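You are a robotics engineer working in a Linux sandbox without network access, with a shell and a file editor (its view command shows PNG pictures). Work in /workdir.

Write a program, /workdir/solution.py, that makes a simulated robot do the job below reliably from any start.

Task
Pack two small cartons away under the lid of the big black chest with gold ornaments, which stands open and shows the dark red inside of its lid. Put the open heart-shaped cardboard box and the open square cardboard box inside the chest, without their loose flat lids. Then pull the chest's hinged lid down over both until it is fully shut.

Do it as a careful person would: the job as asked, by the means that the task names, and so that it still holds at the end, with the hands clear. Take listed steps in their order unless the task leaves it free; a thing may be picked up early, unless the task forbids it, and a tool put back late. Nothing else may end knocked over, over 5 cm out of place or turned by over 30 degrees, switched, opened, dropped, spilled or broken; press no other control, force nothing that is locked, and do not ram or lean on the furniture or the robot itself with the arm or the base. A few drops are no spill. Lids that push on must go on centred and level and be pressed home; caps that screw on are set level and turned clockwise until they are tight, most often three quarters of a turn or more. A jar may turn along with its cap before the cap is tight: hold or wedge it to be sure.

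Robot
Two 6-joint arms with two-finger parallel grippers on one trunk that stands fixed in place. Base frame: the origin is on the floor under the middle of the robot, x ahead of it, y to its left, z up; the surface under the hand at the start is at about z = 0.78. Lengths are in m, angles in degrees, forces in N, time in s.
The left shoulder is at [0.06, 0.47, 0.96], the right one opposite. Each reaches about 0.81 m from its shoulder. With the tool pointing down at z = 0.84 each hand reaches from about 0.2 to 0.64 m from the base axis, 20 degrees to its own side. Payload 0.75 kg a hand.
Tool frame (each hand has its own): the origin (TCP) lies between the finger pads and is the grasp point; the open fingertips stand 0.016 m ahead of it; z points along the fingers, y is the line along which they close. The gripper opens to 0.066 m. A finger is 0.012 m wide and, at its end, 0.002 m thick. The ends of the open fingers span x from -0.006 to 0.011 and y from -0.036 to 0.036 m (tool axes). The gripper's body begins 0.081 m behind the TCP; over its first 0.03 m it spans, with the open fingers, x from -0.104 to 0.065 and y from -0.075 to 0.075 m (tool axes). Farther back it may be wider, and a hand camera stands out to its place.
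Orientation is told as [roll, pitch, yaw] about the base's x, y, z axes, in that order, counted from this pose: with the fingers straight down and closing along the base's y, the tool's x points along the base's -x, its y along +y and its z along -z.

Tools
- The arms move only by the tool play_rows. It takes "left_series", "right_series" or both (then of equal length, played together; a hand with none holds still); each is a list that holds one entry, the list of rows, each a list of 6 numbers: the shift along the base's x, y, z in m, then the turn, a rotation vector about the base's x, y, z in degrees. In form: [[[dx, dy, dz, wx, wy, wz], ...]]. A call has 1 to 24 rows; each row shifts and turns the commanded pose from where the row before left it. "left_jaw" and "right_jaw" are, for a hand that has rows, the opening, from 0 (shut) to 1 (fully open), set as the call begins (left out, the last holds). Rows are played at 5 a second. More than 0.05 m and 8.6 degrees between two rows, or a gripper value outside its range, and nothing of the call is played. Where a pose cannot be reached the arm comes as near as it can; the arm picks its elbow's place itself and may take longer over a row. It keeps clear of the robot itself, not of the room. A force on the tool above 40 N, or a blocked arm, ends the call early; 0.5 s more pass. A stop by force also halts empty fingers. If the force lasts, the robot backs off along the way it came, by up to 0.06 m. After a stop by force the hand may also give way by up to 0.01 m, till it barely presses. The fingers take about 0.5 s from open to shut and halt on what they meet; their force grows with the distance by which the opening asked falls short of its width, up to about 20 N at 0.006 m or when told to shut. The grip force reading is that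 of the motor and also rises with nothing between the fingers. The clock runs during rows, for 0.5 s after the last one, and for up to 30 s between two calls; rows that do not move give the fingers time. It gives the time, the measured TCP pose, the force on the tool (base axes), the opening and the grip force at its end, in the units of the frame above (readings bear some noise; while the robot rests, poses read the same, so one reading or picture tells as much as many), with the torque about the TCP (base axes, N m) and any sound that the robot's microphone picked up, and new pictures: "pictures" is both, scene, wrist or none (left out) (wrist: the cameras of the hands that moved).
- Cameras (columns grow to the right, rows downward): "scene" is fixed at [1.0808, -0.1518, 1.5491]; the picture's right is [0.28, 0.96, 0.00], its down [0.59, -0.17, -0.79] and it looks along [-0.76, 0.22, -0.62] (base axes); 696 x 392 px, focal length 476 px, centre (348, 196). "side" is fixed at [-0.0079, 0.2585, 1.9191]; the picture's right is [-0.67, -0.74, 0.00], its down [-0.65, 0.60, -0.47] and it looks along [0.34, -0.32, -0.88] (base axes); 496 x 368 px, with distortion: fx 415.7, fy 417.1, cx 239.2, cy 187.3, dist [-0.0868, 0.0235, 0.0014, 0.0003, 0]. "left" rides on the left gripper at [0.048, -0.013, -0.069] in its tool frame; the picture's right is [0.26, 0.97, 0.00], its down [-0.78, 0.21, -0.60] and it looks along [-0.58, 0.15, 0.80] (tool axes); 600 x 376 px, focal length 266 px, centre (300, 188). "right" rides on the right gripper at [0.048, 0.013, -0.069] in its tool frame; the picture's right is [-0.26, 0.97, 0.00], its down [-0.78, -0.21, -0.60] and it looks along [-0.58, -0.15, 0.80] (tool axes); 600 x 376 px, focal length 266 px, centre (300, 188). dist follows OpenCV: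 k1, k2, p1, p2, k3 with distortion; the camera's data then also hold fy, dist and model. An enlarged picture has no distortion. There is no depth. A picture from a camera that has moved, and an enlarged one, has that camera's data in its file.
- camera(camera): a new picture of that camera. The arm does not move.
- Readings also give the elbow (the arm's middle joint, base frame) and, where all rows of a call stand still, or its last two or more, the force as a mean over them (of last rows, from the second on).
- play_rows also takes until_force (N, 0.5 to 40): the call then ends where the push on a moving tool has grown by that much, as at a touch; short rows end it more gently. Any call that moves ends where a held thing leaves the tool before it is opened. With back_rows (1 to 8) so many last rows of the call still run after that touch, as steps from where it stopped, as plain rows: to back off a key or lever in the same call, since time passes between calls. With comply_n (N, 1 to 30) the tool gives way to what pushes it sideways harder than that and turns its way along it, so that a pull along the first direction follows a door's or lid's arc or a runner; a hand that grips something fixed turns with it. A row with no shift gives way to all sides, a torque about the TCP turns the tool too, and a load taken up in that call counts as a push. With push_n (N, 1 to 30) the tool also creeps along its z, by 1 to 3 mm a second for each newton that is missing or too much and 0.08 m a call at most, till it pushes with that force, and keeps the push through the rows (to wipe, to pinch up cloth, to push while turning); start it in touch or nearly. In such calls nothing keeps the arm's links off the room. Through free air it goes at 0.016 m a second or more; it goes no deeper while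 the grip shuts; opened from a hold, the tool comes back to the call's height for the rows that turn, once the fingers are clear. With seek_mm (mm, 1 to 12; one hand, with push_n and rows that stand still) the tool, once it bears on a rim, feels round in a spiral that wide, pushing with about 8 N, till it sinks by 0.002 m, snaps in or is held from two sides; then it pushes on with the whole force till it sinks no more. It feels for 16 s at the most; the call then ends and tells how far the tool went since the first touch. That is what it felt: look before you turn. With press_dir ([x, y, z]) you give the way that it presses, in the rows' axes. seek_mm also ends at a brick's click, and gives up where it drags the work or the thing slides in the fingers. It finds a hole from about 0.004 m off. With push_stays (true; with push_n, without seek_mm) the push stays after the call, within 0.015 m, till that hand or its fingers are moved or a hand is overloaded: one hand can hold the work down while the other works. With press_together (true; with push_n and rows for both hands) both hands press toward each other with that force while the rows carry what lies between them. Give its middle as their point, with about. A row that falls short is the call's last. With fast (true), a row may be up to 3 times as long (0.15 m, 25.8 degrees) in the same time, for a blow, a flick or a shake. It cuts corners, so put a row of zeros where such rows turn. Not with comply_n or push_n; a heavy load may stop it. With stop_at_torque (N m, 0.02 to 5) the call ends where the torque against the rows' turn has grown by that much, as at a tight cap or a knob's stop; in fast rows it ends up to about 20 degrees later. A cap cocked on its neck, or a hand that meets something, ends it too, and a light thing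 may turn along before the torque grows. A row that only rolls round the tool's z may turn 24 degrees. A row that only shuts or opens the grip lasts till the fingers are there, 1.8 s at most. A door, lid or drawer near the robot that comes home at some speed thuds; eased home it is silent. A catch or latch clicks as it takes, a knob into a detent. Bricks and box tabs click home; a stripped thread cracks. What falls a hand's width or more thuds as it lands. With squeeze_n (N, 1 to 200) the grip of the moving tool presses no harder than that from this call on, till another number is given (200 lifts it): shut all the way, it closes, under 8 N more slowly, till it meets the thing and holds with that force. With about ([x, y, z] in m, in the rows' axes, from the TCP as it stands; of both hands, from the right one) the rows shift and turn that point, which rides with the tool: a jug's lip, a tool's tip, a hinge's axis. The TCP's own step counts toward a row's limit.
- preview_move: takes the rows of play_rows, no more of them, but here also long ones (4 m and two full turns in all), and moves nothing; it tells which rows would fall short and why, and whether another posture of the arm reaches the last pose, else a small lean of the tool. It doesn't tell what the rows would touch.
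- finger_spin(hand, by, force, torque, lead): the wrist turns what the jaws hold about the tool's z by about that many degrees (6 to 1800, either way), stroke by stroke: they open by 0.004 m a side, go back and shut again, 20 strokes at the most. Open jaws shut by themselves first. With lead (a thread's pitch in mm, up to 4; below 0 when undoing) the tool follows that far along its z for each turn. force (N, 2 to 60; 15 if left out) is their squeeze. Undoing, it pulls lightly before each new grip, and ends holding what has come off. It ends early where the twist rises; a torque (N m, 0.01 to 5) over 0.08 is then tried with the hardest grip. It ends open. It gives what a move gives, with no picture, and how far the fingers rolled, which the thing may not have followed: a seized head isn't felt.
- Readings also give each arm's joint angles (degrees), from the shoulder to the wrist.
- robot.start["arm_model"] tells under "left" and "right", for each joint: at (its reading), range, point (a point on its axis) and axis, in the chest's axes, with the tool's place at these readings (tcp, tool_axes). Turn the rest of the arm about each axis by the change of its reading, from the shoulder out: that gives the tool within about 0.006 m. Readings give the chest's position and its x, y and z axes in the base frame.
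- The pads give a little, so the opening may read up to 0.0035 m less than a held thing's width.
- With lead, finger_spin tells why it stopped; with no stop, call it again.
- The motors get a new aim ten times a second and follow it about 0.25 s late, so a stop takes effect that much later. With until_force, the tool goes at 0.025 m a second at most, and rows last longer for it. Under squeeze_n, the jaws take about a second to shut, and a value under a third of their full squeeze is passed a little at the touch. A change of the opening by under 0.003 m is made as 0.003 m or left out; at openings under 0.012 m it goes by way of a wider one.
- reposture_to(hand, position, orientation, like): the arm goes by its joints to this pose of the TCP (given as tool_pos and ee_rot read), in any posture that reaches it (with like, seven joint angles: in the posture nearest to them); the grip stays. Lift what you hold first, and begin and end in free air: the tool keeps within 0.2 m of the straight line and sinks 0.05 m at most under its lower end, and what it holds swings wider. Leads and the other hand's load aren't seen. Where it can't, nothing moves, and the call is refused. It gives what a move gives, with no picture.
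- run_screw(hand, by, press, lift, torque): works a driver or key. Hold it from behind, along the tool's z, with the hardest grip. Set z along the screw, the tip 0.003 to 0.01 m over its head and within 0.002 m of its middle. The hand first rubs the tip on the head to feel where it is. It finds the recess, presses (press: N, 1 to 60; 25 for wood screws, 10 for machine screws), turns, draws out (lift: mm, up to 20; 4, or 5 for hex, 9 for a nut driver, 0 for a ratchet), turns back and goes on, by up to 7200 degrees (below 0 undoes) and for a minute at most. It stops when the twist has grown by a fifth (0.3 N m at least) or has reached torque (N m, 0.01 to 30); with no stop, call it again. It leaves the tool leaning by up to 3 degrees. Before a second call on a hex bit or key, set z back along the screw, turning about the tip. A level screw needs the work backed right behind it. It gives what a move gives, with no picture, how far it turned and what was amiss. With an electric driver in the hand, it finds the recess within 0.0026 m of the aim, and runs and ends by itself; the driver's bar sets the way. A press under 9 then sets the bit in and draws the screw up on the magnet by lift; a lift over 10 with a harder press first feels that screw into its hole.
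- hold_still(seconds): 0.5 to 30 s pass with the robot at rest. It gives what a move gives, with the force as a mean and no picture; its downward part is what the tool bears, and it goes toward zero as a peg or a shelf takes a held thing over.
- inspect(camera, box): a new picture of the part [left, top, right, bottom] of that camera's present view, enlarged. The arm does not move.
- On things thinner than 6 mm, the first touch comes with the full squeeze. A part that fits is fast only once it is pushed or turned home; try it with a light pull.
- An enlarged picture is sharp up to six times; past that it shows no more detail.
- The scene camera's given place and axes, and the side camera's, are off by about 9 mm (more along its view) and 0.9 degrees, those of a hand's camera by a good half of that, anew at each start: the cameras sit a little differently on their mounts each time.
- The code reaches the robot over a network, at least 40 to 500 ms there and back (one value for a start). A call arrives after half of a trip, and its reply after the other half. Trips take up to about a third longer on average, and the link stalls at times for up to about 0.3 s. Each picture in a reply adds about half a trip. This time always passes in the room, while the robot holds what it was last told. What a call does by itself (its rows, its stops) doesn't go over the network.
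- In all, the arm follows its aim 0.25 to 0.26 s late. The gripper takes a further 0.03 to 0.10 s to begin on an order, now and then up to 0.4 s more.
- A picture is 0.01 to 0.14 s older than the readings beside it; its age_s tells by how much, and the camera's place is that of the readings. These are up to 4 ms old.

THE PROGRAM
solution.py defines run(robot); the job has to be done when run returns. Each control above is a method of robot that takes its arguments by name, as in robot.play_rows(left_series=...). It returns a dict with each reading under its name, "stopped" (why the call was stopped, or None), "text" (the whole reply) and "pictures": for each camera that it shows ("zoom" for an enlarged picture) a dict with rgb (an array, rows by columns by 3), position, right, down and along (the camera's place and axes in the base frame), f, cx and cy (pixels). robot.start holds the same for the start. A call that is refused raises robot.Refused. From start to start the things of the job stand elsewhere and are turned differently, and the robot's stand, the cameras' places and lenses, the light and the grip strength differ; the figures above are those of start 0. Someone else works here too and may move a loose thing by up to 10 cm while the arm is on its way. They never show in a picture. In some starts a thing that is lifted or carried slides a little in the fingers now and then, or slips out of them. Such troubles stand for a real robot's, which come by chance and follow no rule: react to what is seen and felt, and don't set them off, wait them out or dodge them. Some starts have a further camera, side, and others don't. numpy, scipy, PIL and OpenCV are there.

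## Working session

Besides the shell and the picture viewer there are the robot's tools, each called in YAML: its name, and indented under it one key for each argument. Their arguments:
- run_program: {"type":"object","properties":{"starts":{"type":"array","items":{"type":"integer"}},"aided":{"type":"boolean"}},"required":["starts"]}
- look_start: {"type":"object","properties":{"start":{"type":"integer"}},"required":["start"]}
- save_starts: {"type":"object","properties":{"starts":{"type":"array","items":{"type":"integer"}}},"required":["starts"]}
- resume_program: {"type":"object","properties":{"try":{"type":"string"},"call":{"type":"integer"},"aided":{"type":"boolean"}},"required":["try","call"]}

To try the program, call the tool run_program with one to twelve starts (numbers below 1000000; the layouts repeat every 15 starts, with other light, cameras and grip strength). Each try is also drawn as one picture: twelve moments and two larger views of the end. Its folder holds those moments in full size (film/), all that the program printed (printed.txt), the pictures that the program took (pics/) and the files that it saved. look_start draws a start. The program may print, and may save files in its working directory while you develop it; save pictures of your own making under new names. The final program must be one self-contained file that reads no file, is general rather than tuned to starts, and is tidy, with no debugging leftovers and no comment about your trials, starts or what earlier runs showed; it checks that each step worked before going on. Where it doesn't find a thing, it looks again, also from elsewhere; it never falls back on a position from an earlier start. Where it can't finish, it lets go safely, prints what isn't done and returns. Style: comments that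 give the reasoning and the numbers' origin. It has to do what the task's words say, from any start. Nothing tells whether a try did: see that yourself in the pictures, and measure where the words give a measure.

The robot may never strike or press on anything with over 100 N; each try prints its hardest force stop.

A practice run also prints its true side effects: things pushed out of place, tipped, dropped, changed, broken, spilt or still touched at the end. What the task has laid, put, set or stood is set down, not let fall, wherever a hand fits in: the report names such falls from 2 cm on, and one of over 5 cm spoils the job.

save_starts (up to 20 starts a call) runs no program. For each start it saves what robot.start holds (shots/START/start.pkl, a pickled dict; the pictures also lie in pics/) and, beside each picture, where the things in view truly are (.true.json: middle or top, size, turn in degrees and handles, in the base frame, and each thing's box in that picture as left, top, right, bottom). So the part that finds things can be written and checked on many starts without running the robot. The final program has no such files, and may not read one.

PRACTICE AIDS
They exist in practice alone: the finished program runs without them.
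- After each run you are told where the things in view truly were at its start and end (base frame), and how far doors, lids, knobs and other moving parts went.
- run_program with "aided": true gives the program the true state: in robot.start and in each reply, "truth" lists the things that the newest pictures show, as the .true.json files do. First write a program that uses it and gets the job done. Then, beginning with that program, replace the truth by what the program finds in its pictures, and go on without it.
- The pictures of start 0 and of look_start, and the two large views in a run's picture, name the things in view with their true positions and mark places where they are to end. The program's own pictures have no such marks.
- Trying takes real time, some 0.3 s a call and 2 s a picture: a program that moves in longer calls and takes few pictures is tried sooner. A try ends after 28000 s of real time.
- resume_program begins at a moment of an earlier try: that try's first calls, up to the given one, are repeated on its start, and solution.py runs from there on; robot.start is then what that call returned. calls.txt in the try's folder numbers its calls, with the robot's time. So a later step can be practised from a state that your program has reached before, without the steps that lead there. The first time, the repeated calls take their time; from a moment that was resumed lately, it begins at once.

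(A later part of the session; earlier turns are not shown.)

```bash
cd /workdir && cmp solution.py out/final_b.py && echo identical && python -m py_compile solution.py && wc -l solution.py && grep -nE "open\(|pickle|truth|np\.load|imwrite|\.save\(" solution.py; ls runs | tail -3; ls runs/032 | head -30; for f in runs/032/*/printed.txt; do echo "== $f"; cat $f; done
```

```text
identical
1421 solution.py
032_start585012
032_start600013
032_start615014
== runs/032/*/printed.txtls: cannot access 'runs/032': No such file or directory
cat: 'runs/032/*/printed.txt': No such file or directory
```

```bash
cd /workdir && for d in runs/032_*; do echo "== $d"; cat $d/printed.txt; done
```

```text
== runs/032_start450001
Both boxes stand in the chest.
The lid is shut.
== runs/032_start465002
Setback: the square box is no longer where it was.
Setback: the square box has been moved.
Both boxes stand in the chest.
The lid is shut.
== runs/032_start480004
Both boxes stand in the chest.
The lid is shut.
== runs/032_start495005
Setback: the square box is no longer where it was.
Both boxes stand in the chest.
The lid is shut.
== runs/032_start510006
Both boxes stand in the chest.
The lid is shut.
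== runs/032_start525007
Setback: the heart-shaped box is no longer where it was.
Both boxes stand in the chest.
The lid is shut.
== runs/032_start540009
Both boxes stand in the chest.
The lid is shut.
== runs/032_start555010
Setback: the heart-shaped box is no longer where it was.
Both boxes stand in the chest.
The lid is shut.
== runs/032_start570011
Both boxes stand in the chest.
The lid is shut.
== runs/032_start585012
Setback: the square box is no longer where it was.
Both boxes stand in the chest.
The lid is shut.
== runs/032_start600013
Both boxes stand in the chest.
The lid is shut.
== runs/032_start615014
Both boxes stand in the chest.
The lid is shut.
```

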